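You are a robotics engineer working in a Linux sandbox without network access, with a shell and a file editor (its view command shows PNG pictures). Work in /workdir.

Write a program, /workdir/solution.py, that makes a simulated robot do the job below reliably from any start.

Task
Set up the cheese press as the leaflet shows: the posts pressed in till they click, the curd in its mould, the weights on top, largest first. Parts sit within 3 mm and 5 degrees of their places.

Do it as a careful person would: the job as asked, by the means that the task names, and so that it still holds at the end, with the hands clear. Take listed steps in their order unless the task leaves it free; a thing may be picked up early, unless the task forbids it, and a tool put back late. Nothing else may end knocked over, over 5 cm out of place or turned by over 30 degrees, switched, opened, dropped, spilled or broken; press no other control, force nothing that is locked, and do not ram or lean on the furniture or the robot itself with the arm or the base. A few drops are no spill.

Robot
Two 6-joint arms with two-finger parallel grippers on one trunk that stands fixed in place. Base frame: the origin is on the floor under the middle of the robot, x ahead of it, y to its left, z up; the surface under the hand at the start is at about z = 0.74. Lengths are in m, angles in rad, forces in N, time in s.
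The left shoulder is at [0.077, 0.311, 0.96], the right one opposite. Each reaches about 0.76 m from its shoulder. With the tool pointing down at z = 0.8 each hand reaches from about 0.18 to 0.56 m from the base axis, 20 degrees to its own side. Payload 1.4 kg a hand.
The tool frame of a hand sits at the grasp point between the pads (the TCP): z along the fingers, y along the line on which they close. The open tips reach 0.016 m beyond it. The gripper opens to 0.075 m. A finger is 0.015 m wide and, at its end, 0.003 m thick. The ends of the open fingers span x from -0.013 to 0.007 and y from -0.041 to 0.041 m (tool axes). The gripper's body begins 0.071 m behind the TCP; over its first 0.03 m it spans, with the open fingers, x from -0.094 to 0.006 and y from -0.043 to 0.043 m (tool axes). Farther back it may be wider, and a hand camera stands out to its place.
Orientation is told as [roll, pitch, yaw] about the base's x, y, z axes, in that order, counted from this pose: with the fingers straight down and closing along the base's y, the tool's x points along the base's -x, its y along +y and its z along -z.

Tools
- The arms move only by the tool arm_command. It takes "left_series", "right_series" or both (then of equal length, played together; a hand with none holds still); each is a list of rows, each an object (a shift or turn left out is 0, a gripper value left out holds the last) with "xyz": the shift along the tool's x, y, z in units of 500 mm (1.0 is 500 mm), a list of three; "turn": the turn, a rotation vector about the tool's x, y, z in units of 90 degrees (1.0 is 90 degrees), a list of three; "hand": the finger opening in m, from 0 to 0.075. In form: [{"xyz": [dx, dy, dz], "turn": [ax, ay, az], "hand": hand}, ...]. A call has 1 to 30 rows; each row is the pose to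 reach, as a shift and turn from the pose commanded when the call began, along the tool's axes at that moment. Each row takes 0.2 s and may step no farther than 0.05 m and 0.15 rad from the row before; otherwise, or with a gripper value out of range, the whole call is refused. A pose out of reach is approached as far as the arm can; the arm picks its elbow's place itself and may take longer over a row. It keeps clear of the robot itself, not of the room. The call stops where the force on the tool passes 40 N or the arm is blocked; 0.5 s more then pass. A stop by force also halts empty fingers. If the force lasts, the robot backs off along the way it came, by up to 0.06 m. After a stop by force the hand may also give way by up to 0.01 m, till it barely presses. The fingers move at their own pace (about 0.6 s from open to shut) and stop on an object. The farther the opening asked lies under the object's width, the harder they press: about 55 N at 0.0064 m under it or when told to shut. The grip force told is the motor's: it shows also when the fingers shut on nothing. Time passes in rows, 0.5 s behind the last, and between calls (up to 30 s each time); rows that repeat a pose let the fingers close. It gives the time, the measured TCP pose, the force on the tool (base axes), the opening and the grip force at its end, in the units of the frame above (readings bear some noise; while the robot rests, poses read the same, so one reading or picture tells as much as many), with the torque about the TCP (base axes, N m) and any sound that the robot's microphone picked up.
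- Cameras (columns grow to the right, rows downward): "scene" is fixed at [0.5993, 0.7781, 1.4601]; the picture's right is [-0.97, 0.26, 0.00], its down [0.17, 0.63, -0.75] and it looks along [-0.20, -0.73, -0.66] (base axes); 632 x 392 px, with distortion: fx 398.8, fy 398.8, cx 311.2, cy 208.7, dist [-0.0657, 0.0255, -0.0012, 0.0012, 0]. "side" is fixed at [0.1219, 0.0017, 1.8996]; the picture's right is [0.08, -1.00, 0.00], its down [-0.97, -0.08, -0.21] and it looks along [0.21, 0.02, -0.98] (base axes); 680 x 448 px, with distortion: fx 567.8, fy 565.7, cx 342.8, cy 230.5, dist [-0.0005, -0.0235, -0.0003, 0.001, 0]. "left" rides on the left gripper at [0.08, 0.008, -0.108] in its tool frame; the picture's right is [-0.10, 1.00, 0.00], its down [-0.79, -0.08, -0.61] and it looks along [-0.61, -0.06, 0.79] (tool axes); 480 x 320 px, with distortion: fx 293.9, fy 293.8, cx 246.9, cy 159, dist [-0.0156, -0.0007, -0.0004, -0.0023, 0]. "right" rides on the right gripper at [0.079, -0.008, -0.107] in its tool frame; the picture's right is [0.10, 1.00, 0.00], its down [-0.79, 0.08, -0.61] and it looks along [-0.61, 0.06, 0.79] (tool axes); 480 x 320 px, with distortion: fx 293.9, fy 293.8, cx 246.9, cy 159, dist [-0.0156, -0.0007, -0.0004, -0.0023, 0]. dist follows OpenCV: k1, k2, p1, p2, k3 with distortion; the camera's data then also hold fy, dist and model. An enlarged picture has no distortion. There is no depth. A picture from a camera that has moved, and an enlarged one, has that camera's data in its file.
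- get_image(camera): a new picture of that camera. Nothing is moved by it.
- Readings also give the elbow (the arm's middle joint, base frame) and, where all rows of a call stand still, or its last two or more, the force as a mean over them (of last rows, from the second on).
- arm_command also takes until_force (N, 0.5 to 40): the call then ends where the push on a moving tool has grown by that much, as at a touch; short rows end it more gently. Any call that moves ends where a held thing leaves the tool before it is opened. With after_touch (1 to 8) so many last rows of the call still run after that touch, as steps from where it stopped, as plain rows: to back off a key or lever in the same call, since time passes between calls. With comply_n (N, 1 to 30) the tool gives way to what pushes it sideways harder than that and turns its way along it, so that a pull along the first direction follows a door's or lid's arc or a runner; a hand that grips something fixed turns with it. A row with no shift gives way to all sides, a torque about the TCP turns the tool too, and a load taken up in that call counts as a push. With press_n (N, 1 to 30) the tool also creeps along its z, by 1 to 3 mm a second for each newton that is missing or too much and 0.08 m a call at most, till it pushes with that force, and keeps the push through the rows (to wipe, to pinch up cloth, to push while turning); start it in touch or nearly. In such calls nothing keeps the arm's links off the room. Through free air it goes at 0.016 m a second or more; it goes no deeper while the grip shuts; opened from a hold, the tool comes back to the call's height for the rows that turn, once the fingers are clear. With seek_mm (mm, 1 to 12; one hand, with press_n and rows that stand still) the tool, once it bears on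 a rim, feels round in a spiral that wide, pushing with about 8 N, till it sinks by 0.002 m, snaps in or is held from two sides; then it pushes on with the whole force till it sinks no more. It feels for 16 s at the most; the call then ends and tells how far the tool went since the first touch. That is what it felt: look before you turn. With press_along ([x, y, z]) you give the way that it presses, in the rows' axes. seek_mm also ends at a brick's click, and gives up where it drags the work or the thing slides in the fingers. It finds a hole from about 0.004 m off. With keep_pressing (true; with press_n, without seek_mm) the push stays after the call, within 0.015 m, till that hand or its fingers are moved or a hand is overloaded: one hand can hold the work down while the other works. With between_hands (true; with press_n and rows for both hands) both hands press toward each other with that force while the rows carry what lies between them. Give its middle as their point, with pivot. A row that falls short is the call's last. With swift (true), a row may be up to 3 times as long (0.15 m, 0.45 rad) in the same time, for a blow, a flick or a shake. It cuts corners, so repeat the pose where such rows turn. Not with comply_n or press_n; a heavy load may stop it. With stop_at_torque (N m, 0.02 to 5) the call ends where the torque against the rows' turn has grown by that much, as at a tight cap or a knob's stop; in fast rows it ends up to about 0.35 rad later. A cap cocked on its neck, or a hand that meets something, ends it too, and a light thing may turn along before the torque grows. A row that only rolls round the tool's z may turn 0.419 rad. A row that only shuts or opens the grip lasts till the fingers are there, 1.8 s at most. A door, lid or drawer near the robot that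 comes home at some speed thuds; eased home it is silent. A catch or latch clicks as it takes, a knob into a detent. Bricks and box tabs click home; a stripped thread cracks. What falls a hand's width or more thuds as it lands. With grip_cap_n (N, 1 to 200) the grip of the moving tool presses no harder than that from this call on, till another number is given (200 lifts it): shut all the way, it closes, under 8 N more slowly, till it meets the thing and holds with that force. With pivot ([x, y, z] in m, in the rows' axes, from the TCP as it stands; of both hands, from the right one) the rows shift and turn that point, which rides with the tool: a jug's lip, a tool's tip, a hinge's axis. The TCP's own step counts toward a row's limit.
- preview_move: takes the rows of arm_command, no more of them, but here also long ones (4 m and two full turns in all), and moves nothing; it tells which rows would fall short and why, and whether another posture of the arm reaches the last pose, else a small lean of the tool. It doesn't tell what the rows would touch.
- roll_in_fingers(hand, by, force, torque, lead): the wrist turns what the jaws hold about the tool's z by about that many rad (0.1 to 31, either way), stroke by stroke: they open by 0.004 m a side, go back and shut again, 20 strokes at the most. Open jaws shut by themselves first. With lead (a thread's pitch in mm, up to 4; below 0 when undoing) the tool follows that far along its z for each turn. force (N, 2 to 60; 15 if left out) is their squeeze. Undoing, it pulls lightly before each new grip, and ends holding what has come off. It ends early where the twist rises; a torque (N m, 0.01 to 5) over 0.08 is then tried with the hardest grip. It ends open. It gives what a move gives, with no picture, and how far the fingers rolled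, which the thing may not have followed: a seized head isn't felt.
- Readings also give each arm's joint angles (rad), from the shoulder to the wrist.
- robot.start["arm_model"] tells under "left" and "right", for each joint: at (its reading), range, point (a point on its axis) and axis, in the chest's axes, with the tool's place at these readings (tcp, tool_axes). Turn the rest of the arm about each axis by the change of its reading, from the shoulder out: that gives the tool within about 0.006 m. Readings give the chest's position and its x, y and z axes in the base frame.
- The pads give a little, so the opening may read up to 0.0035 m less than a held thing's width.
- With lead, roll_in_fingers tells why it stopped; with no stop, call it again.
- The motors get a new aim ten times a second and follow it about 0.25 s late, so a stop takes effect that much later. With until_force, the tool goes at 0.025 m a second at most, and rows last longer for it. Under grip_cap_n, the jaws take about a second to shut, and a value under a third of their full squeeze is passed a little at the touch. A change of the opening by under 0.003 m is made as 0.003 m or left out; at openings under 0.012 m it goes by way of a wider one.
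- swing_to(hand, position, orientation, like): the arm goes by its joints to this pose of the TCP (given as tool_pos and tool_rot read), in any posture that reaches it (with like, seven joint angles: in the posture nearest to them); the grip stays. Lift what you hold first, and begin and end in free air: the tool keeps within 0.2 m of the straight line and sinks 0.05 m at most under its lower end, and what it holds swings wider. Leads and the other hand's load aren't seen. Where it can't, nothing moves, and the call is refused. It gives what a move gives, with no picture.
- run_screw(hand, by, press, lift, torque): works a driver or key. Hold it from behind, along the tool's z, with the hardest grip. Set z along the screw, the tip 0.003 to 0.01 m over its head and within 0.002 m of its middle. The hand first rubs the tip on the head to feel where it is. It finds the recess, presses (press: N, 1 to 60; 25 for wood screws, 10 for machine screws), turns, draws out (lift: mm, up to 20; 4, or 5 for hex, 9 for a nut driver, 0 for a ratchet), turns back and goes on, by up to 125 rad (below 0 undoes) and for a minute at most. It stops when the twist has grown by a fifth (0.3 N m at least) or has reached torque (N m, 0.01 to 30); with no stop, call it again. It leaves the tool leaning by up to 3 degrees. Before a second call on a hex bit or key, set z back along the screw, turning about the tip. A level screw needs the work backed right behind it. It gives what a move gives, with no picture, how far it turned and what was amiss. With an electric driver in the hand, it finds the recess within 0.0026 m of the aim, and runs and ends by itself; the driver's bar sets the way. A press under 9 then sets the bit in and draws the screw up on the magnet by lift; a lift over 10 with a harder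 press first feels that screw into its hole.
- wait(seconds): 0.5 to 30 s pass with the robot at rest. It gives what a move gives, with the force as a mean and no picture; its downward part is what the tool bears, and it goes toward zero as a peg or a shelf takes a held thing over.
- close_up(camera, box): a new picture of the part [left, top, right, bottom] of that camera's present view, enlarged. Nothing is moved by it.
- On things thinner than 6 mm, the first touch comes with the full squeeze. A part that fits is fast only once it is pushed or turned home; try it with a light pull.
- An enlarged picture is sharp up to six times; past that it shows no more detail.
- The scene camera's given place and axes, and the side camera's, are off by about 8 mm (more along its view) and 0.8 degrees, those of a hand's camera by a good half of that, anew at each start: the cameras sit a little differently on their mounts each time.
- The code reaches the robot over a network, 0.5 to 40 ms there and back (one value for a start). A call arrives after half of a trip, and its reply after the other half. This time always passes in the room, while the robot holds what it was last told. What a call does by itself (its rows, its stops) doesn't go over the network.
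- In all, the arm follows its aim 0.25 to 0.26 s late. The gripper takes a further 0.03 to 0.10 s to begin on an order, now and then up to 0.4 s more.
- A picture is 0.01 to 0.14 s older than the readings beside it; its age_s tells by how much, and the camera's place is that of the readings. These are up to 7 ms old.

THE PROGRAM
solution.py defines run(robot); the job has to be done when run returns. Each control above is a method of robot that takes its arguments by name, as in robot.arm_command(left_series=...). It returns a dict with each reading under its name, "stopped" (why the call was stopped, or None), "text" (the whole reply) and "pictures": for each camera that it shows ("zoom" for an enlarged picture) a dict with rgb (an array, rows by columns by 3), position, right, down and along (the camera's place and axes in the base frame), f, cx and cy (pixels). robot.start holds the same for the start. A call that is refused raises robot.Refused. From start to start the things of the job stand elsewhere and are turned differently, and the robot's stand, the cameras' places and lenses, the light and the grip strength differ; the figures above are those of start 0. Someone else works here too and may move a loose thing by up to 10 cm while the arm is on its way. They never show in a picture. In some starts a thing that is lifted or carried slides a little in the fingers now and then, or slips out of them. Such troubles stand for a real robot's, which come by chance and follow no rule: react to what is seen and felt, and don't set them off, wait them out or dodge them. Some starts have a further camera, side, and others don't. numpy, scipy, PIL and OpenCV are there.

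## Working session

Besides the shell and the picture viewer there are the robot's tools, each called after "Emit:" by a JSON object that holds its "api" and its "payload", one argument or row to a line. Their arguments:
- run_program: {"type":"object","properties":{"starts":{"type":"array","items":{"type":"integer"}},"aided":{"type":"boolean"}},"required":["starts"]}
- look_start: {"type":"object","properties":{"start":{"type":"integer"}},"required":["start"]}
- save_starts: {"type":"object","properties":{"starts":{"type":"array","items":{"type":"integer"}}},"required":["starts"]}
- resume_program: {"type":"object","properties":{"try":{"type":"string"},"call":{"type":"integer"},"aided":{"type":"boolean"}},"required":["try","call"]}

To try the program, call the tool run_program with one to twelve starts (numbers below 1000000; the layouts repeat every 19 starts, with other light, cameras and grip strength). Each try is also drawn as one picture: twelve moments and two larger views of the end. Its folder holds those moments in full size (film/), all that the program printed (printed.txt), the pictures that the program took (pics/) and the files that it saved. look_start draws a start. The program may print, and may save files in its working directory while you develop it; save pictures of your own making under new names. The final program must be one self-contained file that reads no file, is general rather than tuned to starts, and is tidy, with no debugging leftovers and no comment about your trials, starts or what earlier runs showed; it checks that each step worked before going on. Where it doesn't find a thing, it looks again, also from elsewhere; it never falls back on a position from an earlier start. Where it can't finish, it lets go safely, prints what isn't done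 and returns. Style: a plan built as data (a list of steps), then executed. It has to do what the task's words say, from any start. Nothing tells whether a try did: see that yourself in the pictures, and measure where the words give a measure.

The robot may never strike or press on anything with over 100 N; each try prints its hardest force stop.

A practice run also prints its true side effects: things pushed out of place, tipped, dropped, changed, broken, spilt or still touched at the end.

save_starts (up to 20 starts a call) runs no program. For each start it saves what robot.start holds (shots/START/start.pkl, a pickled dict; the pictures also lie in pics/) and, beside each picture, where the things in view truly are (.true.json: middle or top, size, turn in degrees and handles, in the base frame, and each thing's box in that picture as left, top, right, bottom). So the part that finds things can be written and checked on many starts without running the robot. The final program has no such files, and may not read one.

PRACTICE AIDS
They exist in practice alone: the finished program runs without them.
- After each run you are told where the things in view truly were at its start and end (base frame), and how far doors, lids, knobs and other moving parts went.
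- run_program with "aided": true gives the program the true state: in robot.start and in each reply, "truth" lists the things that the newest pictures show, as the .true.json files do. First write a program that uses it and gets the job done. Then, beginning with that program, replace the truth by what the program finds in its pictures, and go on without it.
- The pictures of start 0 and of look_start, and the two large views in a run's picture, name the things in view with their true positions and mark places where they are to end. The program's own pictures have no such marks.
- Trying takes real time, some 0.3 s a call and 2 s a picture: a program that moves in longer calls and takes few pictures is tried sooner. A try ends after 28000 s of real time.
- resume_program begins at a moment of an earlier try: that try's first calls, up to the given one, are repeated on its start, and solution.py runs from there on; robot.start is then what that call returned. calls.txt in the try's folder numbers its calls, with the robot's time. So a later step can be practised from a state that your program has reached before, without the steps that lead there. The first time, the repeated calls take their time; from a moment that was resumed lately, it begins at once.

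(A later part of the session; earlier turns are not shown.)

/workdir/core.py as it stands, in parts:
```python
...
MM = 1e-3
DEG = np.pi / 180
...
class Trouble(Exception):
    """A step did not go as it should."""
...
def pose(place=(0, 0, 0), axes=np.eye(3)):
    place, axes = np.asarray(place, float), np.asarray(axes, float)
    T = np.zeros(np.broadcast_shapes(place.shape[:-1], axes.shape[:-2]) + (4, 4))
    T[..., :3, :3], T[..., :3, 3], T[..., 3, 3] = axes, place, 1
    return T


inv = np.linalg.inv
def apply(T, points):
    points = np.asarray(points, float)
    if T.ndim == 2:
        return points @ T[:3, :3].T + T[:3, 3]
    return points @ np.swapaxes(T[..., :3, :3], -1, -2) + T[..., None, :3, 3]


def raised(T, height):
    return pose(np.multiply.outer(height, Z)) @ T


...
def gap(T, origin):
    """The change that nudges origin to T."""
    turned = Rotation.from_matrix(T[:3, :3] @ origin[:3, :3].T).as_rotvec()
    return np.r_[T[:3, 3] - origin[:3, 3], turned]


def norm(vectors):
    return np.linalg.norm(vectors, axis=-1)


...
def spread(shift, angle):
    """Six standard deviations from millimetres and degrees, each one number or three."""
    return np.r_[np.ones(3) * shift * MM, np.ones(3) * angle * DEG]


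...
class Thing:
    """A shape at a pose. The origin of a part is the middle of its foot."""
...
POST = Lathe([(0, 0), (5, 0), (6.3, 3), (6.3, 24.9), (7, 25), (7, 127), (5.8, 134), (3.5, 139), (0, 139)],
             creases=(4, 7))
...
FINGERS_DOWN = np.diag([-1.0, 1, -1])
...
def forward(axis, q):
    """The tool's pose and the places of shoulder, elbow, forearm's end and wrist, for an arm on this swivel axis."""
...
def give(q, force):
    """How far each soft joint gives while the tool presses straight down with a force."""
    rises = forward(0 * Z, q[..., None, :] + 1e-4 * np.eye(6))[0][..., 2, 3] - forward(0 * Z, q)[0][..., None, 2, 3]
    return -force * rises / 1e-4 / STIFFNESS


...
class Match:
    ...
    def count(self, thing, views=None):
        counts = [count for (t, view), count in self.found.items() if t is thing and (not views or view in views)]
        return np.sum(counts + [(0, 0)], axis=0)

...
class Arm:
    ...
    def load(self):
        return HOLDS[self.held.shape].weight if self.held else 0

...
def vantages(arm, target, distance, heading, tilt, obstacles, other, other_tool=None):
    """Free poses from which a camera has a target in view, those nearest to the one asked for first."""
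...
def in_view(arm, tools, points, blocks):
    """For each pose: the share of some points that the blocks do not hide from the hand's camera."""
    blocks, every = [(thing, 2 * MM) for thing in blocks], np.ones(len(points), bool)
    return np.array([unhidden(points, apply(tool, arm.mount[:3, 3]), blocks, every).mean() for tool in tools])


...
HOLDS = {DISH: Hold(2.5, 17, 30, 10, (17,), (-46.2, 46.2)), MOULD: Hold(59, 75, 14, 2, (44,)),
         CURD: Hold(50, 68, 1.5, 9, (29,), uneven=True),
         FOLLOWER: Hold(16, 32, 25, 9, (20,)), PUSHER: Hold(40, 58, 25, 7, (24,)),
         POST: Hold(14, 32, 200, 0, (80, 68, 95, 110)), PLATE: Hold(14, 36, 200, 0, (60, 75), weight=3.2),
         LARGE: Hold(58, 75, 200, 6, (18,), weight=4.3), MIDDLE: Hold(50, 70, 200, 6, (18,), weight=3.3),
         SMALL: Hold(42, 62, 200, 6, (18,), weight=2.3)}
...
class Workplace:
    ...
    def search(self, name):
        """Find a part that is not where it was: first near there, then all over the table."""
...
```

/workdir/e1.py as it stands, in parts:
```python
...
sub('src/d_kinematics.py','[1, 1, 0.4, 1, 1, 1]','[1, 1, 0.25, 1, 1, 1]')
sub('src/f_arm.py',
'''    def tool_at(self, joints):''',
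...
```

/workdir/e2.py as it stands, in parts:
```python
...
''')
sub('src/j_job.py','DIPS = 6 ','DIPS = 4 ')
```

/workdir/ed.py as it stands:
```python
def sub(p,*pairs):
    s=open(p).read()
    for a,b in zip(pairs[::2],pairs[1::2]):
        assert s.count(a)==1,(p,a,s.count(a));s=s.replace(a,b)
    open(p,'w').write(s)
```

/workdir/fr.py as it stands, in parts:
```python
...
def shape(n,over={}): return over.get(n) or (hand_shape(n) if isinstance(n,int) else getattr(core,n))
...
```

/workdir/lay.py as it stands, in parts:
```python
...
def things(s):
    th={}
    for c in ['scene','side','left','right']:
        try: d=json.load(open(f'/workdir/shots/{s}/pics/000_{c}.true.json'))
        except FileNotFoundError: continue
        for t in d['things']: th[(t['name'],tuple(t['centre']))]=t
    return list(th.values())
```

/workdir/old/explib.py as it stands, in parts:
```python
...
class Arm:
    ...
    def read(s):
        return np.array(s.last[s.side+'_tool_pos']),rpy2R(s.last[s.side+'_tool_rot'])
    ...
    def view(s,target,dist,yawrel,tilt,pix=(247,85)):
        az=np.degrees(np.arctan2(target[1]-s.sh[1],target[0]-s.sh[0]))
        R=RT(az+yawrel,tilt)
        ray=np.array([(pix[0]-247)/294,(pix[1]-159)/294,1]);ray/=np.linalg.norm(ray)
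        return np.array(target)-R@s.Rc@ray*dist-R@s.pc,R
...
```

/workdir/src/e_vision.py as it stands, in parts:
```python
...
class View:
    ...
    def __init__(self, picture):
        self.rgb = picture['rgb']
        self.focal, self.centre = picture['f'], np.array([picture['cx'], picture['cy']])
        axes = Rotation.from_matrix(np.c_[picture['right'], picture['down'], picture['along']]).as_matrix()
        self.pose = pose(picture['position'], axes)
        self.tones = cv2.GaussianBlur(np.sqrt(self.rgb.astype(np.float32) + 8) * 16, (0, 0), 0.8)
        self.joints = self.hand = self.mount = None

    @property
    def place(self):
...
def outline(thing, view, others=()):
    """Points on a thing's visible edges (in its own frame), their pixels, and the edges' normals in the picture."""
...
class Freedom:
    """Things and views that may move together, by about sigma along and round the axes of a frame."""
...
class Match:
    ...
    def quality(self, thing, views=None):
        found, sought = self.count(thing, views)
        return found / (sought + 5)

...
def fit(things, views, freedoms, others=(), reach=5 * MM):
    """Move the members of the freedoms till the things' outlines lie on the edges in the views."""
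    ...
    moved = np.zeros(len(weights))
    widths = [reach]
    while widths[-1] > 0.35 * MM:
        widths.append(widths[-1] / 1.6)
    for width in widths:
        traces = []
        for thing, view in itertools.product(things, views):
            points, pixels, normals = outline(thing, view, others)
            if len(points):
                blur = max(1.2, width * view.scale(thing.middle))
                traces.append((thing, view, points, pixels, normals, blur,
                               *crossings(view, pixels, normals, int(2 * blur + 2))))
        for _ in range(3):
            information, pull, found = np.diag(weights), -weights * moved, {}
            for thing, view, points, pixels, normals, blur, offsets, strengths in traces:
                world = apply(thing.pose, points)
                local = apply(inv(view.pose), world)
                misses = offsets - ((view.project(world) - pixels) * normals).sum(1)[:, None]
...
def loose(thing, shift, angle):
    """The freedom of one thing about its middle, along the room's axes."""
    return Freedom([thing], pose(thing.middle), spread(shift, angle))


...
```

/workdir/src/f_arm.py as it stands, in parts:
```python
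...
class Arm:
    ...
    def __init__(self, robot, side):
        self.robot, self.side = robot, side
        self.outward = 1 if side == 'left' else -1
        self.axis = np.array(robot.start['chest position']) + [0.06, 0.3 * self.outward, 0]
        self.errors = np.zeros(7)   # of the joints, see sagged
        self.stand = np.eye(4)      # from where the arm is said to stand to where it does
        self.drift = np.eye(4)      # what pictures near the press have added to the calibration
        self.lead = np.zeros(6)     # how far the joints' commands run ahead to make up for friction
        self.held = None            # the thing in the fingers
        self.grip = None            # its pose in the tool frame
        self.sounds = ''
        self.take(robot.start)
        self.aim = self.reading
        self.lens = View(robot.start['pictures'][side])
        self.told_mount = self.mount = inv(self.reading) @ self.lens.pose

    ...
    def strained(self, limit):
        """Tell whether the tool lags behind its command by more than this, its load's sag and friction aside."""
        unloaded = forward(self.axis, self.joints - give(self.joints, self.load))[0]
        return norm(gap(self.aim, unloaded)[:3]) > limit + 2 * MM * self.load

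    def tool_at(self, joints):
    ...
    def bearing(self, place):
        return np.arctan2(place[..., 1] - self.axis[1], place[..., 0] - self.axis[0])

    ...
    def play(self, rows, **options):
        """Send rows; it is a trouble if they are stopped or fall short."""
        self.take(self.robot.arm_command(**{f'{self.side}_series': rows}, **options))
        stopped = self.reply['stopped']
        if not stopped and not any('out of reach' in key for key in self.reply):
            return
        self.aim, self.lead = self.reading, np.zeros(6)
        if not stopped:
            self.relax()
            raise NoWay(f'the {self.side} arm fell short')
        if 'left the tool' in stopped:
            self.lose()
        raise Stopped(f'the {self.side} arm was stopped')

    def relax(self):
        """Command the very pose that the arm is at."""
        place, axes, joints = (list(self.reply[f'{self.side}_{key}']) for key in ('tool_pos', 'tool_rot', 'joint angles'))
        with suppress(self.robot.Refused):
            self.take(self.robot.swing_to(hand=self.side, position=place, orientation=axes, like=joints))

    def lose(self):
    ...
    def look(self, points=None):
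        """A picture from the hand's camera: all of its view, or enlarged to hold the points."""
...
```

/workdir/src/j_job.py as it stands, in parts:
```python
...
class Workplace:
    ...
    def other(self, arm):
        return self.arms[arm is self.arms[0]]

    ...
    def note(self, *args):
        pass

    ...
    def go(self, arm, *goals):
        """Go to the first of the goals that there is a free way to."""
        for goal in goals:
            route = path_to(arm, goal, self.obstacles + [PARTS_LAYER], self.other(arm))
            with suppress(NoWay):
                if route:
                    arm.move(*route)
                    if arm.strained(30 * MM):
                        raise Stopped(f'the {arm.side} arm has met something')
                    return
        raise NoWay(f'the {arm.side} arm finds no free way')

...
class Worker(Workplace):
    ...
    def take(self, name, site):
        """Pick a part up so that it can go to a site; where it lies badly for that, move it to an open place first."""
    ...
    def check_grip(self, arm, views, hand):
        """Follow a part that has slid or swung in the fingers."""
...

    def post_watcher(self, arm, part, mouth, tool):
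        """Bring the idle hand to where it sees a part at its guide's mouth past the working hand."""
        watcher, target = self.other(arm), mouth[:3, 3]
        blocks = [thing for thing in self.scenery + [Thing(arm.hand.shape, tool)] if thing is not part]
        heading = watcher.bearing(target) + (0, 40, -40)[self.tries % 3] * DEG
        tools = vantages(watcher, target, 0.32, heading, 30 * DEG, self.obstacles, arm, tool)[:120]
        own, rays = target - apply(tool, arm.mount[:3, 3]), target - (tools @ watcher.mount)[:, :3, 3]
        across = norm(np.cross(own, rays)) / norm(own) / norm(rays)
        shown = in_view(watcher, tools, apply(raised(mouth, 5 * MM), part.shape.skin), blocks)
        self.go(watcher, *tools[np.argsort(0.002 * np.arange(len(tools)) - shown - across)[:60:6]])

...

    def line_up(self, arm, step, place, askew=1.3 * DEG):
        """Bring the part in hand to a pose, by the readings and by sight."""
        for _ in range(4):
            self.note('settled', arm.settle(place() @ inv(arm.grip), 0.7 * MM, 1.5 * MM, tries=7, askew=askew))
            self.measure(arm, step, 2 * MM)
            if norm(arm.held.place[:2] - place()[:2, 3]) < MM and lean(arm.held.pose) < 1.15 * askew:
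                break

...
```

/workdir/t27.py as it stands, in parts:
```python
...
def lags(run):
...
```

View /workdir/v/a.png

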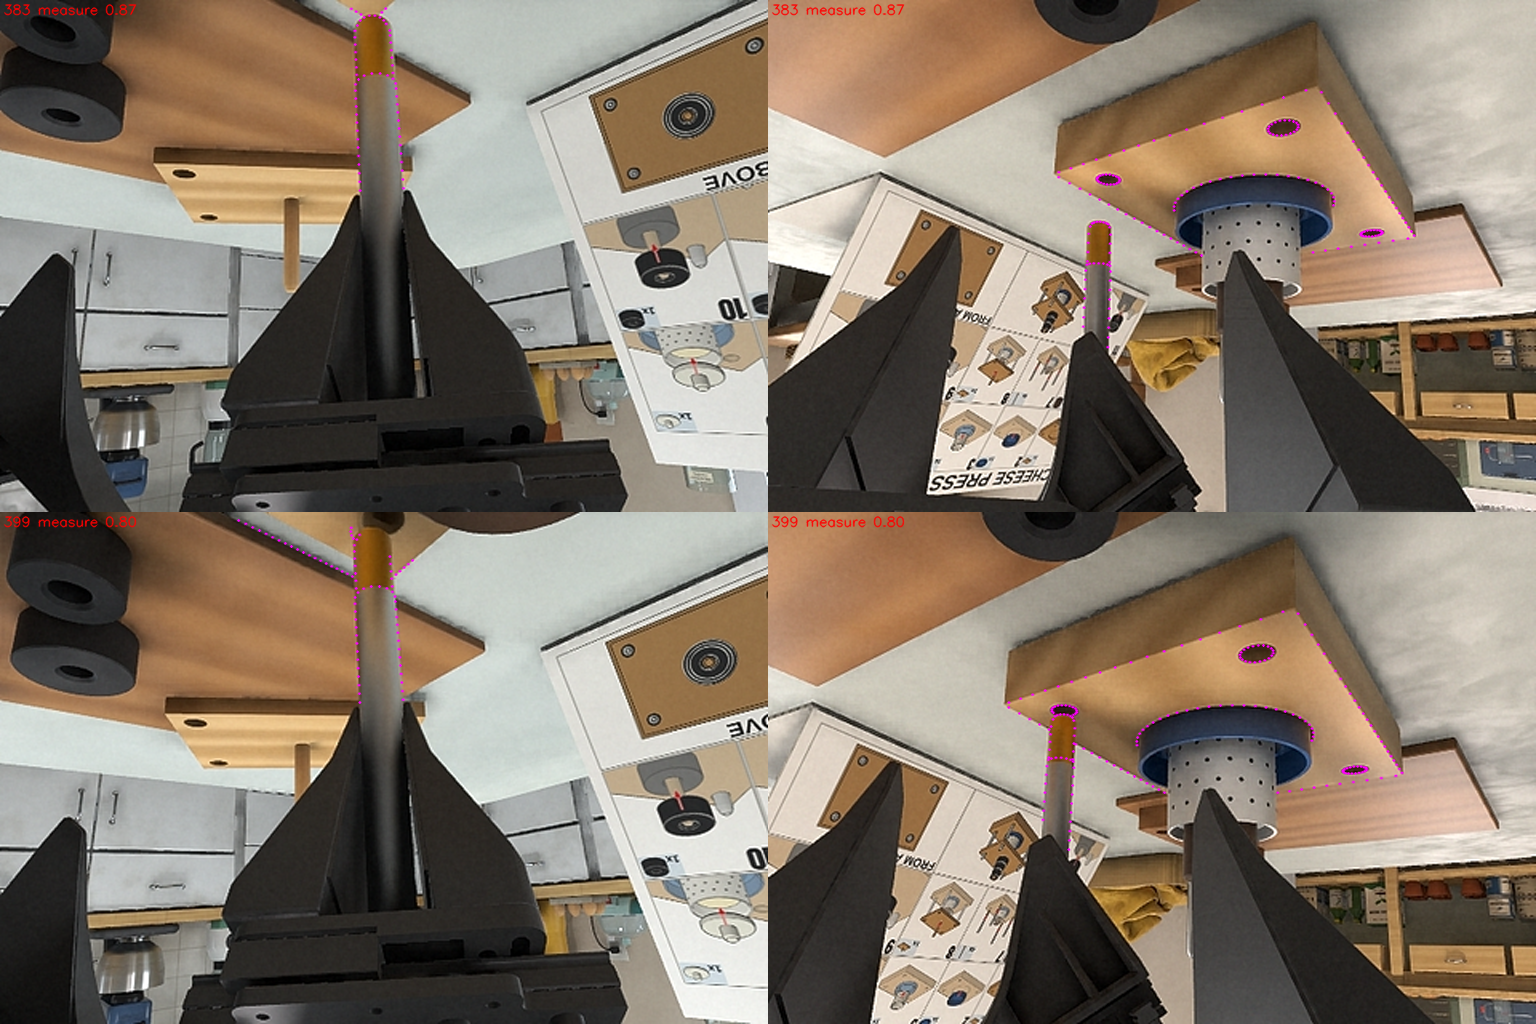

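```bash
cd /workdir; export OMP_NUM_THREADS=1; cat > t34.py <<'E'
import glob,re,sys,numpy as np
rows=[]
for f in sorted(sum((glob.glob(f'runs/{p}_*/notes.txt') for p in sys.argv[1:]),[])):
    for blk in re.split(r'(?m)^(?=#\d+ =====)',open(f).read())[1:]:
        if 'Put post' not in blk.split('\n')[0]: continue
        g=re.search(r'grasp \w+ score (\S+) tilt (\S+) h (\S+)',blk);m=re.findall(r'meas (\d+)/(\d+) (\d+)/(\d+) (\d+)/(\d+) (\d+)/(\d+)',blk)
        if not g or not m: continue
        rows.append((int(g.group(2)),int(g.group(3)),f[9:-10]+' '+blk.split('\n')[0][-1],blk.count('caught ['),blk.count('trouble'),len(m),int(np.median(np.array(m,int),0)[5])))
for r in sorted(rows): print(*r,end=' | ')
E
python t34.py 029; echo; grep -B8 "held back" runs/029_start170/notes.txt | cut -c1-150;  grep -B4 "held back" runs/029_start158/notes.txt | cut -c1-150
```

```text
15 80 start153 1 0 0 6 56 | 15 80 start153 2 0 0 6 60 | 15 80 start153 4 0 0 3 60 | 15 80 start155 4 0 0 4 88 | 15 80 start168 1 0 0 3 51 | 15 80 start168 2 2 0 5 51 | 15 80 start168 3 0 0 3 58 | 15 80 start168 4 0 0 3 58 | 15 80 start172 1 0 0 3 56 | 15 80 start172 2 0 0 3 57 | 15 80 start172 4 0 0 3 61 | 15 110 start153 3 0 0 3 64 | 20 110 start172 3 0 0 4 55 | 25 80 start155 3 0 0 3 53 | 25 80 start162 3 0 0 3 74 | 25 80 start163 3 0 0 5 52 | 25 80 start163 4 0 0 3 100 | 25 80 start167 1 0 0 5 67 | 25 80 start167 2 0 0 5 57 | 25 80 start170 3 0 0 4 60 | 25 80 start170 4 1 2 7 100 | 30 80 start155 2 0 0 3 45 | 30 80 start162 4 0 0 4 66 | 30 80 start163 2 0 0 3 47 | 30 80 start167 3 0 0 3 93 | 30 80 start167 4 0 0 3 82 | 30 80 start170 2 1 0 4 55 | 35 68 start177 2 0 0 4 53 | 35 68 start177 3 0 9 7 38 | 35 80 start160 1 18 9 47 28 | 35 80 start162 1 0 0 5 34 | 35 80 start162 2 0 0 3 46 | 40 68 start155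 1 0 0 4 52 | 40 68 start157 1 0 0 3 66 | 40 68 start157 2 0 0 4 55 | 40 68 start157 3 0 0 4 64 | 40 68 start158 2 0 0 5 49 | 40 68 start158 3 0 0 6 65 | 40 68 start158 4 1 0 4 102 | 40 68 start163 1 0 0 3 46 | 45 68 start157 4 2 0 9 89 | 45 68 start170 1 0 0 5 70 | 60 80 start158 1 3 0 8 0 | 60 80 start177 1 3 1 16 0 | 
   #497 {'stopped': 'stopped in row 13 (left hand): the arm was blocked; the commanded pose is now the measured one', 'heard': 'snap'}
#497 pushed 32 [ 1.4 -1.1 -2.9]
#499 ===== Put post 4
#501 spot q 0.86 [4.8 2.4 0.1] lean 0.0 z 747.9
#501 grasp left score 0.96 tilt 25 h 80
#504 spot q 0.79 [-0.9 -1.2 -0.2] lean 0.0 z 747.7
#510 spot q 0.88 [-0.3 -0.7  0.3] lean 0.0 z 748.0
#511 closed 12.7 mm 58.2 N
#512 trouble the left hand is held back
#517 base [-0.8  1.1  0.  -0.  -0.   0.8]
#522 grip q 0.88 [ 1.1 -0.7 -5.   0.3  0.8 -0.1] open 12.7
#522 meas 51/55 40/42 88/90 114/114 0/0 62/74 hand [ 0.3 -0.7 -0.1] off [-13.1   5.5  34.4] lean 3.7
#526 trouble the left hand is held back
#571 insp 104/112 38/45 50/51 81/82 64/76 42/47 hand [-1.3  0.6  0.1] off [ 0.5 -0.1  1. ] lean 0.1
#571 ===== Press post 3
#573 grasp right score 0.91 tilt 20 h 80
#576 spot q 0.77 [ 0.3  1.5 -0. ] lean 0.0 z 756.5
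#578 trouble the right hand is held back
```

```bash
cd /workdir; export OMP_NUM_THREADS=1; python t27.py 029_start170 502 527 | grep " l "; echo; python t27.py 029_start158 573 580;echo;  python t27.py 029_start177 560 572
```

```text
502 l 4 [ 0.161  0.637  1.021  1.292 -0.011 -0.03 ] [ 0.006 -0.014 -0.007 -0.007 -0.026 -0.001] [ 3.3 -1.3  7.8]
503 l 7 [ 0.159  0.716  1.276  0.695 -0.019 -0.03 ] [-0.001 -0.021  0.008 -0.016 -0.021  0.009] [ 3.7 -3.8  8.8]
505 l 4 [ 0.157  0.728  1.37   0.585 -0.018 -0.03 ] [-0.001 -0.009 -0.004 -0.012 -0.021  0.011] [ 5.6 -3.8  6.5]
506 l 3 [ 0.155  0.733  1.358  0.583 -0.028 -0.023] [-0.002 -0.017 -0.003 -0.012 -0.024  0.013] [ 6.1 -4.4 10.1]
507 l 3 [ 0.154  0.733  1.347  0.592 -0.033 -0.019] [-0.001 -0.023  0.006 -0.02  -0.024  0.013] [ 5.9 -4.2 11.3]
508 l 4 [ 0.155  0.759  1.391  0.517 -0.035 -0.021] [-0.002 -0.017  0.01  -0.026 -0.022  0.015] [ 5.6 -4.6  7.4]
509 l 3 [ 0.154  0.759  1.396  0.511 -0.033 -0.019] [-0.002 -0.019  0.014 -0.03  -0.025  0.014] [ 5.3 -4.8  7.1]
511 l 4 [ 0.154  0.757  1.408  0.496 -0.033 -0.019] [-0.002 -0.017  0.002 -0.015 -0.025  0.014] [ 5.4 -4.7  8.8]
512 l 6 [ 0.152  0.716  1.297  0.675 -0.032 -0.017] [-0.001 -0.031 -0.014 -0.008 -0.019  0.011] [ 8.6 -3.  20.4]
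513 l 6 [ 0.15   0.714  1.112  0.904 -0.011 -0.021] [ 0.002 -0.024 -0.011 -0.007 -0.021  0.004] [ 5.4 -1.7 15.4]
515 l 12 [ 0.602 -0.028  1.847  1.295  0.007  0.002] [ 0.028 -0.022  0.026 -0.021 -0.035 -0.021] [-2.1  0.3 -1.8]
519 l 16 [-0.576  0.347  1.88   0.483 -0.007  0.07 ] [ 0.001 -0.028  0.003 -0.026  0.002 -0.003] [ 6.7 -3.4 11.7]
523 l 4 [-0.574  0.363  1.929  0.4   -0.005  0.068] [-0.003 -0.011  0.011 -0.046  0.007 -0.005] [ 7.  -4.1  4.3]
524 l 3 [-0.579  0.363  1.932  0.379  0.     0.066] [ 0.001 -0.013  0.007 -0.053  0.007 -0.008] [10.4 -4.5  7. ]
525 l 3 [-0.579  0.365  1.934  0.344  0.002  0.065] [ 0.003 -0.018  0.002 -0.029  0.006 -0.01 ] [ 8.  -1.9  8.8]
526 l 3 [-0.576  0.365  1.944  0.344  0.     0.061] [ 0.003 -0.03  -0.    -0.025  0.007 -0.008] [ 8.8 -2.5 13.9]
527 l 6 [-0.579  0.316  1.806  0.585  0.     0.061] [ 0.004 -0.038 -0.001 -0.015 -0.    -0.001] [ 5.8 -1.9 15.9]

573 l 6 [ 0.616 -0.035  1.878  1.314  0.017 -0.019] [ 0.008 -0.009  0.008  0.002  0.001 -0.012] [-3.4  0.5  0.3]
574 r 4 [0.126 0.14  2.086 0.6   0.445 0.757] [-0.005 -0.015  0.036 -0.08   0.032 -0.004] [ 6.8  4.4 -0. ]
575 r 19 [ 0.48   0.719  1.203  0.963  0.021 -0.014] [ 0.002 -0.038  0.05  -0.067  0.005  0.003] [3.9 4.  4.8]
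577 r 4 [ 0.483  0.737  1.295  0.853  0.019 -0.014] [ 0.003 -0.029  0.033 -0.059  0.005 -0.001] [5.5 5.5 5.4]
578 r 3 [ 0.487  0.733  1.312  0.817  0.019 -0.016] [ 0.002 -0.041  0.032 -0.061  0.008  0.   ] [ 7.2  6.2 11.7]
579 l 4 [ 0.616 -0.035  1.881  1.314  0.017 -0.019] [ 0.008 -0.009  0.005  0.002  0.001 -0.012] [-2.8  1.   0.9]
580 r 4 [ 0.489  0.733  1.312  0.817  0.019 -0.016] [-0.    -0.041  0.032 -0.061  0.008  0.   ] [ 7.7  5.4 11.7]

561 l 4 [ 0.007  0.689  0.949  1.295  0.028 -0.033] [ 0.008 -0.035  0.036 -0.036 -0.015 -0.002] [1.4 0.9 6. ]
562 l 23 [ 0.01   0.789  1.243  0.552  0.022 -0.033] [ 0.004 -0.016  0.013 -0.033 -0.016  0.004] [ 5.1 -0.9  6.8]
564 l 4 [ 0.01   0.827  1.302  0.456  0.024 -0.033] [ 0.003 -0.013  0.007 -0.03  -0.017  0.005] [ 6.3 -1.6  7.4]
565 l 3 [ 0.01   0.827  1.302  0.442  0.016 -0.035] [ 0.004 -0.018  0.002 -0.029 -0.02   0.011] [ 8.2 -1.7 12. ]
566 l 3 [ 0.01   0.826  1.3    0.431  0.01  -0.035] [ 0.005 -0.023 -0.001 -0.019 -0.019  0.015] [ 7.4 -1.  14.8]
567 l 4 [ 0.01   0.85   1.337  0.36   0.01  -0.035] [ 0.005 -0.011  0.001 -0.024 -0.019  0.015] [ 6.5 -1.1  7.9]
568 l 3 [ 0.012  0.852  1.344  0.353  0.01  -0.035] [ 0.004 -0.014  0.005 -0.027 -0.02   0.015] [ 6.4 -1.9  8.3]
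570 l 4 [ 0.014  0.852  1.347  0.346  0.005 -0.035] [ 0.002 -0.014  0.002 -0.02  -0.015  0.015] [ 5.8 -2.1  8.6]
571 l 6 [ 0.016  0.806  1.248  0.522  0.005 -0.035] [ 0.002 -0.037 -0.001 -0.028 -0.017  0.008] [10.2 -2.  22.8]
572 l 6 [ 0.012  0.803  1.058  0.77   0.017 -0.044] [ 0.004 -0.036  0.017 -0.036 -0.012  0.009] [ 6.1  0.1 16. ]
```

```bash
cd /workdir; export OMP_NUM_THREADS=1; cat > t35.py <<'E'
import pickle,glob,numpy as np
from t27 import *
for run in sorted(glob.glob('runs/02[89]_*')):
    d=pickle.load(open(run+'/log.pkl','rb'));o=[]
    for i,(n,kw,r) in enumerate(d['calls']):
        if n=='swing_to': o.append(f"{i+1}swing"+('REFUSED '+r['refused'][:80] if 'refused' in r else ' %.1f %.1fs'%(np.linalg.norm(np.array(r[kw['hand']+'_tool_pos'])-kw['position'])*1e3,r['t']-d['calls'][i-1][2]['t'])))
        elif r.get('stopped'): o.append(f"{i+1}{'l' if 'left_series' in kw else 'r'}:"+r['stopped'].split(': ')[1][:18])
    L=lags(run);late=[e for e in L if e['n']>10 and e['f']<1][-12:]
    print(run[5:],o,[np.abs(np.mean([e['lag'] for e in late if e['s']==s] or [[0]],0)).max().round(3) for s in('left','right')])
r=d['calls'][300][2];
for c in d['calls'][::150]:
    r=c[2]
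    if 'left_joint angles' in r:
        sw,sh,_,el,wr,ya,ro=r['left_joint angles'];T=forward(np.array(d['start']['chest position'])+[.06,.3,0],np.array([-sw,sh,el,wr,ya-np.pi/2,ro]))[0]
        print(gap(T,pose(r['left_tool_pos'],Rotation.from_euler('xyz',r['left_tool_rot']).as_matrix()@FINGERS_DOWN))*1e3)
E
python t35.py
```

```text
028_start115 ['127swing 0.2 0.7s'] [np.float64(0.005), np.float64(0.0)]
028_start120 [] [np.float64(0.009), np.float64(0.006)]
028_start123 [] [np.float64(0.004), np.float64(0.006)]
028_start134 ['101swing 0.3 0.8s', '827swingREFUSED it found no way there; nothing moved'] [np.float64(0.008), np.float64(0.001)]
028_start135 [] [np.float64(0.004), np.float64(0.008)]
028_start137 [] [np.float64(0.003), np.float64(0.006)]
028_start138 [] [np.float64(0.004), np.float64(0.007)]
028_start139 ['211l:the held thing lef'] [np.float64(0.004), np.float64(0.006)]
028_start141 [] [np.float64(0.003), np.float64(0.01)]
028_start145 ['98l:the held thing lef'] [np.float64(0.004), np.float64(0.008)]
028_start146 [] [np.float64(0.001), np.float64(0.004)]
028_start147 ['726swing 0.2 0.7s', '728swing 0.2 0.7s'] [np.float64(0.001), np.float64(0.006)]
029_start153 ['101swing 0.6 0.7s'] [np.float64(0.003), np.float64(0.005)]
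029_start155 [] [np.float64(0.003), np.float64(0.002)]
029_start157 [] [np.float64(0.004), np.float64(0.004)]
029_start158 ['440r:the arm was blocke', '441r:the arm was blocke'] [np.float64(0.01), np.float64(0.079)]
029_start160 [] [np.float64(0.0), np.float64(0.004)]
029_start162 [] [np.float64(0.005), np.float64(0.005)]
029_start163 [] [np.float64(0.002), np.float64(0.004)]
029_start167 [] [np.float64(0.008), np.float64(0.008)]
029_start168 [] [np.float64(0.004), np.float64(0.005)]
029_start170 ['497l:the arm was blocke'] [np.float64(0.025), np.float64(0.009)]
029_start172 [] [np.float64(0.007), np.float64(0.004)]
029_start177 ['556l:the arm was blocke'] [np.float64(0.0), np.float64(0.007)]
[ 0.026  0.22  -0.646  1.092 -1.173  0.001]
[ 0.251 -0.259 -0.415  0.423 -0.64  -0.299]
[-0.162 -0.06  -0.523  1.881  1.149 -0.694]
[-0.184 -0.032  0.081  0.01   0.378 -0.004]
[ 0.011  0.161 -0.531 -1.27   0.832  0.031]
```

```bash
cd /workdir; cat > e3.py <<'E'
from ed import sub
sub('src/f_arm.py',
'''        self.aim, self.lead = self.reading, np.zeros(6)
        if not stopped:
            self.relax()
            raise''','''        self.aim, self.lead, self.adrift = self.reading, np.zeros(6), True
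        self.relax()
        if not stopped:
            raise''',
'''        """Command the very pose that the arm is at."""
        place, axes, joints = (list(self.reply[f'{self.side}_{key}']) for key in ('tool_pos', 'tool_rot', 'joint angles'))
        with suppress(self.robot.Refused):
            self.take(self.robot.swing_to(hand=self.side, position=place, orientation=axes, like=joints))
''','''        """Where it is not known what pose stands commanded, command the very one that the arm is at."""
        place, axes, joints = (list(self.reply[f'{self.side}_{key}'])
                               for key in ('tool_pos', 'tool_rot', 'joint angles'))
        with suppress(self.robot.Refused):
            if self.adrift:
                reply = self.robot.swing_to(hand=self.side, position=place, orientation=axes, like=joints)
                self.aim, self.adrift = self.reading, False
                self.take(reply)
''',
'''        self.sounds = ''
        self.take(robot.start)''','''        self.adrift = False         # a stop has changed the commanded pose
        self.sounds = ''
        self.take(robot.start)''',
'''        """Tell whether the tool lags behind its command by more than this, its load's sag and friction aside."""
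        unloaded = forward(self.axis, self.joints - give(self.joints, self.load))[0]
        return norm(gap(self.aim, unloaded)[:3]) > limit + 2 * MM * self.load
''','''        """Tell whether something keeps the tool by more than this from going sideways or down as commanded."""
        x, y, z = gap(self.aim, forward(self.axis, self.joints - give(self.joints, self.load))[0])[:3]
        return norm([x, y, min(z, 0)]) > limit + 2 * MM * self.load
''')
sub('src/e_vision.py','''        self.joints = self.hand = self.mount = None
''','''        self.joints = self.hand = self.mount = None
        self.ignored = ()  # things of which it shows too little to be trusted
''','''            if len(points):
                blur =''','''            if len(points) and thing not in view.ignored:
                blur =''')
s=open('src/j_job.py').read()
a=s.index('    def post_watcher');b=s.index('    def line_up')
s=s[:a]+'''    def post_watcher(self, arm, part, mouth, tool, eye=None):
        """Bring the idle hand to where it sees a part at its guide's mouth past the working hand, and from another
        side than an eye does: the working hand's camera, unless one is given."""
        watcher, target = self.other(arm), mouth[:3, 3]
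        blocks = [thing for thing in self.scenery + [Thing(arm.hand.shape, tool)] if thing is not part]
        heading = watcher.bearing(target) + (0, 40, -40)[self.tries % 3] * DEG
        tools = vantages(watcher, target, 0.32, heading, 30 * DEG, self.obstacles, arm, tool)[:120]
        first = target - (apply(tool, arm.mount[:3, 3]) if eye is None else eye)
        rays = target - (tools @ watcher.mount)[:, :3, 3]
        across = norm(np.cross(first, rays)) / norm(first) / norm(rays)
        shown = in_view(watcher, tools, apply(raised(mouth, 5 * MM), part.shape.skin), blocks)
        self.go(watcher, *tools[np.argsort(0.002 * np.arange(len(tools)) - shown - across)[:60:6]])

    def watch(self, arm, part, anchors):
        """Look at a part with both hands. Where the working hand sees too little of the anchors, the idle one
        looks from a second side in its stead."""
        watcher = self.other(arm)
        points = np.vstack([apply(thing.pose, thing.shape.skin) for thing in (part, self.base)])
        views = [arm.look(points), watcher.look(points)]
        if arm.held and sum(len(outline(thing, views[0], self.scenery)[0]) for thing in anchors) < 48:
            with suppress(NoWay):
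                self.post_watcher(arm, part, part.pose, arm.tool, views[1].place)
                views.append(watcher.look(points))
                views[0].ignored = anchors
        return views

    def measure(self, arm, step, reach):
        """Correct by sight what is known of the hands, the part and its guide. Give the part's quality."""
        part, guide, hand = self.things[step.part], self.things[step.guide], arm.hand
        anchors = list(dict.fromkeys([self.base, guide] + [thing for thing in self.seated if thing.shape is POST]))
        views, others = self.watch(arm, part, anchors), self.scenery + [hand]
        before = [view.pose for view in views]

        def freedoms():
            return ([Freedom([views[0], hand] + [part] * bool(arm.held), hand.pose, spread(2, 0.4))]
                    + [Freedom([view], view.pose, spread(2, 0.3)) for view in views[1:]]
                    + [loose(guide, 0.7, 0.3)] * (guide is not self.base))

        match = fit(anchors, views, freedoms(), others, 5 * MM if views[0].ignored else reach)
        found, sought = sum(match.count(thing) for thing in anchors)
        if found < 0.5 * sought - 5:
            raise Trouble('the press is not where it was')
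        if views[0].ignored:
            self.check_grip(arm, views[:1], hand)
            fit([part], views[1:], freedoms()[:1], others, 5 * MM)
        if arm.held:
            self.check_grip(arm, views, hand)
        else:
            fit([part], views, [loose(part, 2, 3)], others, 4 * MM)
        own = Freedom([part], hand.pose, HOLDS[part.shape].play) if arm.held else loose(part, 2, 3)
        match = fit([part] + anchors, views, freedoms() + [own], others, 2 * MM)
        self.note('measure', arm, step, match, [part] + anchors, views, hand)
        for each, i in ((arm, 0), (self.other(arm), -1)):
            each.drift = views[i].pose @ inv(before[i]) @ each.drift
        if arm.held:
            arm.grip = inv(hand.pose) @ part.pose
        return match.quality(part)

'''+s[b:]
open('src/j_job.py','w').write(s)
sub('src/j_job.py','''there is a free way to."""
''','''there is a free way to."""
        arm.relax()
''')
E
python e3.py; python build.py devlog.py; grep -n "Put post 1" runs/029_start160/notes.txt runs/029_start177/notes.txt; head -3 runs/029_start160/calls.txt; cat t18.py | head -30; ls *.py
```

```text
runs/029_start160/notes.txt:101:#364 ===== Put post 1
runs/029_start177/notes.txt:95:#363 ===== Put post 1
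1 2.2 s arm_command
2 5.3 s arm_command
3 7.8 s arm_command
"""moves by the other worker, from truth in the logs"""
import pickle,glob,sys,numpy as np
np.set_printoptions(precision=0,suppress=True,linewidth=200)
for run in sorted(sum([glob.glob('runs/%s_*'%r) for r in sys.argv[1:]],[])):
    try: d=pickle.load(open(run+'/log.pkl','rb'))
    except Exception: continue
    if not d['start'].get('truth'): continue
    last={};out=[];bases=[]
    for i,(n,kw,r) in enumerate([(0,0,d['start'])]+d['calls']):
        T=r.get('truth') or []
        for t in T:
            k=t['name'];c=np.array(t['centre'])*1e3
            if 'base' in k: bases.append(c)
            if 'post' in k and 'rack' not in k:
                continue
            if k in last and np.linalg.norm((c-last[k][1])[:2])>12 and abs(c[2]-last[k][1][2])<14 and c[2]<800 and np.linalg.norm(c[:2]-bases[-1][:2])>20:
                out.append('%s #%d-%d %s tilt %s'%(k[-14:],last[k][0],i,c-last[k][1],t.get('tilt')))
            last[k]=(i,c)
    print(run[5:],'base',np.ptp(bases,axis=0),out)
build.py
core.py
dev.py
devlog.py
e1.py
e2.py
e3.py
ed.py
exp1.py
exp2.py
exp3.py
exp4.py
exp5.py
exp6.py
exp7.py
exp8.py
fake.py
fr.py
frames.py
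keep_017.py
keep_022.py
kin.py
lay.py
mont.py
plot.py
replay.py
solution.py
stock.py
t1.py
t10.py
t11.py
t12.py
t13.py
t14.py
t15.py
t16.py
t17.py
t18.py
t19.py
t2.py
t20.py
t21.py
t22.py
t23.py
t24.py
t25.py
t26.py
t27.py
t28.py
t29.py
t3.py
t30.py
t31.py
t32.py
t33.py
t34.py
t35.py
t4.py
t5.py
t6.py
t7.py
t8.py
t9.py
tcal.py
tcal2.py
tcol.py
tcov.py
tfind.py
tfing.py
tjoint.py
tk.py
tl.py
tlag.py
tools_layout.py
tplan.py
v1.py
v2.py
vis.py
```

```bash
cd /workdir; export OMP_NUM_THREADS=1; cat t26.py; python t26.py 029; sed -n '/Put the dish/,/Put the follower/p' runs/029_start162/notes.txt | cut -c1-160
```

```text
"""final true offsets from the last truth of each thing in a log"""
import pickle,sys,glob,numpy as np
np.set_printoptions(precision=0,suppress=True,linewidth=200)
for run in sorted(sum([glob.glob('runs/'+p+'_*') for p in sys.argv[1:]],[])):
    d=pickle.load(open(run+'/log.pkl','rb'));last={};posts=[]
    for n,kw,r in d['calls']:
        T=r.get('truth') or []
        for t in T: last[t['name']]=t
        P=[t for t in T if t['name']=='press post']
        if len(P)==4: posts=P
    b=last['cheese press base'];c=np.array(b['centre'])*1e3;a=np.radians(b['yaw']);R=np.array([[np.cos(a),np.sin(a)],[-np.sin(a),np.cos(a)]])
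    s=' '.join('%s %.1f'%(k.split()[0][:5],np.hypot(*(np.array(t['centre'])*1e3-c)[:2])) for k,t in last.items() if any(w in k for w in ('dish','mould','curd','follower','pusher','plate','weight')))
    print(run[5:],s,'|',' '.join('%s/%d'%((np.abs(R@(np.array(t['centre'])*1e3-c)[:2])-[82,52]).round(),t['tilt']) for t in posts))
029_start153 whey 1.0 chees 1.4 round 2.2 follo 0.0 pushe 1.0 press 2.0 large 1.4 middl 1.0 small 1.4 | [0. 0.]/0 [-0. -0.]/0 [-0. -0.]/0 [0. 0.]/0
029_start155 whey 1.4 chees 0.0 round 1.4 follo 1.0 pushe 1.0 press 1.0 large 1.0 middl 0.0 small 0.0 | [-0.  0.]/0 [-1.  0.]/0 [ 0. -0.]/0 [-0.  0.]/0
029_start157 whey 1.0 chees 1.0 round 1.4 follo 0.0 pushe 1.0 press 1.0 large 1.0 middl 1.4 small 1.0 | [0. 0.]/0 [-0.  0.]/0 [-0. -1.]/0 [ 1. -1.]/0
029_start158 whey 1.4 chees 2.0 round 2.2 follo 1.0 pushe 2.0 press 0.0 large 1.0 middl 0.0 small 1.0 | [ 0. -0.]/0 [0. 0.]/0 [0. 0.]/0 [ 0. -0.]/0
029_start160 whey 1.0 chees 1.0 round 0.0 follo 1.0 pushe 2.2 press 373.9 large 268.5 middl 380.5 small 193.6 | [286.  84.]/0 [226.  86.]/0 [166.  88.]/0 [97. 93.]/1
029_start162 whey 1.4 chees 2.2 round 3.0 follo 2.2 pushe 3.2 press 1.4 large 1.4 middl 1.4 small 2.0 | [-0. -0.]/0 [-1.  0.]/0 [-0.  1.]/0 [ 1. -1.]/0
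029_start163 whey 1.0 chees 0.0 round 2.0 follo 1.0 pushe 1.4 press 0.0 large 1.4 middl 0.0 small 0.0 | [ 1. -0.]/0 [-0.  0.]/0 [-0.  0.]/0 [ 1. -0.]/0
029_start167 whey 1.0 chees 1.4 round 2.2 follo 0.0 pushe 0.0 press 2.2 large 2.0 middl 1.4 small 2.2 | [-0.  1.]/0 [ 0. -1.]/0 [-0. -0.]/0 [-0.  1.]/0
029_start168 whey 1.0 chees 0.0 round 0.0 follo 1.0 pushe 1.0 press 2.0 large 1.0 middl 2.0 small 2.0 | [-0.  0.]/0 [ 1. -0.]/0 [-0. -0.]/0 [-0.  0.]/0
029_start170 whey 1.0 chees 1.4 round 2.8 follo 0.0 pushe 1.0 press 1.4 large 1.0 middl 2.2 small 2.2 | [-1.  0.]/0 [ 1. -0.]/0 [ 1. -1.]/0 [0. 0.]/0
029_start172 whey 1.0 chees 1.0 round 2.2 follo 1.0 pushe 0.0 press 2.2 large 1.4 middl 1.0 small 1.0 | [0. 0.]/0 [-0. -0.]/0 [-0. -0.]/0 [0. 0.]/0
029_start177 whey 1.0 chees 1.0 round 3.0 follo 0.0 pushe 0.0 press 276.4 large 281.1 middl 376.2 small 197.7 | [278.  33.]/0 [220.  33.]/3 [0. 0.]/0 [ 0. -0.]/0
#86 ===== Put the dish
#88 spot q 0.96 [0.1 0.3 0.4] lean 0.3 z 749.6
#88 grasp left score 0.87 tilt 5 h 27
#91 spot q 0.98 [0.4 1.3 0.5] lean 0.2 z 750.1
#95 spot q 0.93 [-0.2 -1.  -1.2] lean 0.1 z 749.0
#97 closed 3.3 mm 28.3 N
#104 meas 353/362 220/262 90/90 212/229 hand [ 0.3  1.5 -1.8] off [ 1.6  2.9 32.3] lean 0.3
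#107 settled [0.4 0.2 0.8]
#109 meas 323/326 233/270 117/117 207/219 hand [ 0.4 -0.4  0.8] off [ 0.1 -0.7  9.4] lean 0.1
#115 settled [-0.3  0.5  0.6]
#117 meas 282/284 194/231 111/115 215/224 hand [-0.1 -0.4 -0.3] off [ 0.1 -0.7  1.7] lean 0.1
#118 down [0.4 0.1 0.5] F [ 0.2 -0.5 -0.7]
#120 meas 276/280 190/229 112/115 216/225 hand [-0.4 -0.9  0.4] off [ 0.  -0.7  0.7] lean 0.2
#124 insp 308/318 201/245 137/142 217/225 hand [ 0.2  0.5 -0.6] off [ 0.1 -0.7  0.5] lean 0.1
#124 ===== Put the mould
#127 spot q 0.94 [ 0.1  1.5 -0.5] lean 0.7 z 749.5
#127 grasp left score 0.98 tilt 15 h 46
#130 spot q 0.96 [-0.5 -0.2 -0.4] lean 0.4 z 749.2
#135 spot q 0.62 [ 0.4 -1.8  0.4] lean 3.5 z 749.6
#135 trouble it is not where it was
#139 base [-0.4 -0.5  0.  -0.  -0.  -0.4]
#141 spot q 0.94 [-0.2  0.   1. ] lean 0.6 z 750.1
#141 grasp left score 0.98 tilt 15 h 46
#144 spot q 0.95 [ 0.1  0.  -1.6] lean 0.4 z 748.6
#147 spot q 0.56 [ 0.1 -1.2  0.2] lean 1.6 z 748.8
#147 trouble it is not where it was
#151 base [-1.2 -0.8 -0.   0.   0.  -1. ]
#153 spot q 0.93 [ 0.3 -0.2  0.7] lean 0.5 z 749.3
#153 grasp left score 0.98 tilt 15 h 46
#156 spot q 0.95 [ 0.4 -0.4 -0.3] lean 0.4 z 748.9
#159 spot q 0.83 [-0.7 -0.9  0.4] lean 0.4 z 749.3
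#161 closed 57.9 mm 16.2 N
#168 meas 150/164 75/92 48/48 216/223 134/136 165/184 hand [ 0.9  1.1 -0.6] off [ 4.6  0.7 34.9] lean 0.3
#170 settled [-0.4  0.   1.1]
#172 meas 136/152 58/66 58/58 226/232 177/186 120/136 hand [ 0.   0.2 -0.6] off [ 0.3 -0.4  8.7] lean 0.3
#175 settled [ 0.5  0.3 -0.6]
#177 meas 120/135 57/62 63/63 226/232 172/183 117/134 hand [-0.4 -1.3 -0.3] off [-0.8 -1.7  2.8] lean 0.2
#179 settled [-0.1  0.3  1. ]
#181 meas 112/125 55/59 63/63 226/232 169/183 118/134 hand [-0.8 -1.1  0.7] off [-0.8 -1.3  2.1] lean 0.1
#182 settled [0.2 0.5 0.8]
#184 meas 108/125 56/59 64/64 226/232 178/185 118/135 hand [-0.1  0.2 -0. ] off [-0.2 -0.2  1.7] lean 0.3
#185 down [-0.8  0.2  0.5] F [-0.1  0.   1.8]
#187 meas 106/123 54/59 66/66 227/232 175/181 113/136 hand [ 0.2 -0.1  0.3] off [-0.6  0.1  0.7] lean 0.3
#191 insp 120/151 104/114 95/95 227/232 148/152 116/139 hand [-0.6 -0.2 -0.9] off [-0.7  0.2  0.8] lean 0.1
#191 ===== Put the curd
#194 spot q 0.81 [ 4.8  3.2 -2. ] lean 1.2 z 742.7
#194 grasp left score 0.95 tilt 30 h 37
#197 spot q 0.77 [-0.9  0.3 -0.7] lean 1.2 z 742.0
#201 spot q 0.73 [-0.2  0.7  0.5] lean 0.9 z 742.6
#202 closed 49.0 mm 1.5 N
#205 grip q 0.68 [-0.3 -0.1  0.  -0.  -0.   0. ] open 49.0
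#209 meas 77/90 46/58 82/82 225/231 63/72 120/124 hand [0.7 1.  0.2] off [ 2.7  1.7 82.1] lean 0.4
#213 settled [0.3 0.5 0.7]
#215 meas 68/78 47/59 76/76 227/234 66/89 82/91 hand [ 0.1 -0.2 -0.7] off [-1.5 -0.7 55.3] lean 0.3
#219 settled [ 0.1 -0.4  0.7]
#221 meas 64/78 54/59 76/76 228/234 70/89 82/91 hand [-0.4 -1.1  0.6] off [-0.9 -0.6 56.5] lean 0.3
#228 settled [-0.3 -0.4  1.2]
#230 meas 40/53 22/30 77/77 227/234 69/85 78/87 hand [-0.2 -0.2 -0.4] off [-0.1  0.6 35.4] lean 0.4
#234 insp 26/28 0/0 98/98 228/234 114/122 119/124 hand [ 0.7  0.9 -0.7] off [2.6 1.8 0.9] lean 3.4
#234 ===== Put the follower
```

```bash
cd /workdir; export OMP_NUM_THREADS=1; cat > t36.py <<'E'
"""final offsets, in the room's axes and in the axes of the placing hand (ahead, left)"""
import pickle,sys,glob,re,numpy as np,collections
np.set_printoptions(precision=1,suppress=True,linewidth=200)
N={'the dish':'whey dish','the mould':'cheese mould','the curd':'round of curd','the follower':'follower','the pusher':'pusher block','the plate':'pressing plate','the large weight':'large press weight','the middle weight':'middle press weight','the small weight':'small press weight'}
R=collections.defaultdict(list)
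for run in sorted(sum([glob.glob('runs/'+p+'_*') for p in sys.argv[1:]],[])):
    try: d=pickle.load(open(run+'/log.pkl','rb'))
    except Exception: continue
    last={};posts=[]
    for n,kw,r in d['calls']:
        T=r.get('truth') or []
        for t in T: last[t['name']]=t
        P=[t for t in T if t['name']=='press post']
        if len(P)==4: posts=P
    if not last: continue
    c=np.array(last['cheese press base']['centre'][:2]);pm=np.mean([t['centre'][:2] for t in posts],0) if posts else c+1
    if np.linalg.norm(pm-c)<.002: c=(4*pm+c)/5
    txt=open(run+'/notes.txt').read()
    for blk in re.split(r'(?m)^(?=#\d+ =====)',txt)[1:]:
        name=blk.split('\n')[0].split(' ',3)[3]
        m=re.findall(r'#(\d+) insp.*off \[(.*?)\]',blk);g=re.findall(r'grasp (\w+)',blk);pre=re.findall(r'meas.*off \[(.*?)\]',blk)
        if name not in N or not m or not pre: continue
        i=int(m[-1][0]);s=g[-1];r=[c_[2] for c_ in d['calls'][:i] if s+'_tool_rot' in c_[2]][-1];h=r[s+'_tool_rot'][2]
        o=(np.array(last[N[name]]['centre'][:2])-c)*1e3
        if np.linalg.norm(o)>8: continue
        Rm=np.array([[np.cos(h),np.sin(h)],[-np.sin(h),np.cos(h)]]);ins=np.array(m[-1][1].split(),float)[:2];pr=np.array(pre[-1].split(),float)[:2]
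        R[name].append(np.r_[o,Rm@o,Rm@pr,Rm@ins,o-ins,np.linalg.norm(o)])
for k,v in R.items():
    v=np.array(v);print('%-18s n=%d room'%(k,len(v)),v[:,:2].mean(0),v[:,:2].std(0),'hand',v[:,2:4].mean(0),v[:,2:4].std(0),'held',v[:,4:6].mean(0),'insp',v[:,6:8].mean(0),'true-insp',v[:,8:10].mean(0),v[:,8:10].std(0),'max',np.sort(v[:,-1])[-3:])
E
python t36.py 028 029
```

```text
the dish           n=24 room [ 0.1 -0.3] [0.5 0.8] hand [ 0.1 -0.2] [0.7 0.6] held [-0.1 -0.2] insp [ 0.  -0.2] true-insp [ 0.2 -0.1] [0.4 0.5] max [1.2 1.4 1.6]
the mould          n=24 room [ 0.5 -0.1] [0.8 0.7] hand [0.4 0.1] [0.7 0.8] held [ 0.1 -0.2] insp [ 0.2 -0.2] true-insp [0.4 0.2] [1.  0.8] max [1.9 2.  2. ]
the curd           n=24 room [ 1.2 -0.1] [1. 1.] hand [1.  0.7] [1. 1.] held [-0. -0.] insp [1.7 0.6] true-insp [-0.6  0.4] [0.8 1.2] max [2.6 2.8 3. ]
the follower       n=24 room [0.3 0. ] [0.6 0.8] hand [0.1 0.2] [0.7 0.7] held [0.4 0.2] insp [0.4 0. ] true-insp [-0.2  0.3] [0.7 0.8] max [1.4 1.9 3. ]
the pusher         n=24 room [ 0.4 -0.1] [1.  1.1] hand [0.4 0.1] [1.  1.1] held [ 0.2 -0. ] insp [0.2 0. ] true-insp [ 0.2 -0. ] [0.7 1.1] max [2.2 2.8 4. ]
the plate          n=21 room [0.6 0.7] [0.5 0.7] hand [0.9 0. ] [0.6 0.6] held [0.8 0. ] insp [0.9 0.1] true-insp [-0.  0.] [0.5 0.5] max [2.  2.1 2.2]
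the large weight   n=20 room [0.4 0.7] [0.7 0.7] hand [0.5 0. ] [0.9 0.7] held [0.5 0.1] insp [0.5 0.1] true-insp [-0.1  0.1] [0.4 0.6] max [1.8 2.  2.2]
the middle weight  n=20 room [0.5 0.5] [0.6 0.6] hand [0.4 0.1] [0.9 0.5] held [ 0.4 -0.1] insp [ 0.5 -0. ] true-insp [-0.3  0.1] [0.4 0.5] max [1.7 1.8 2.2]
the small weight   n=20 room [0.5 0.5] [0.9 0.8] hand [0.8 0. ] [0.8 0.8] held [ 1.1 -0.1] insp [ 0.9 -0.2] true-insp [-0.2  0.1] [0.4 0.5] max [2.  2.2 2.3]
```

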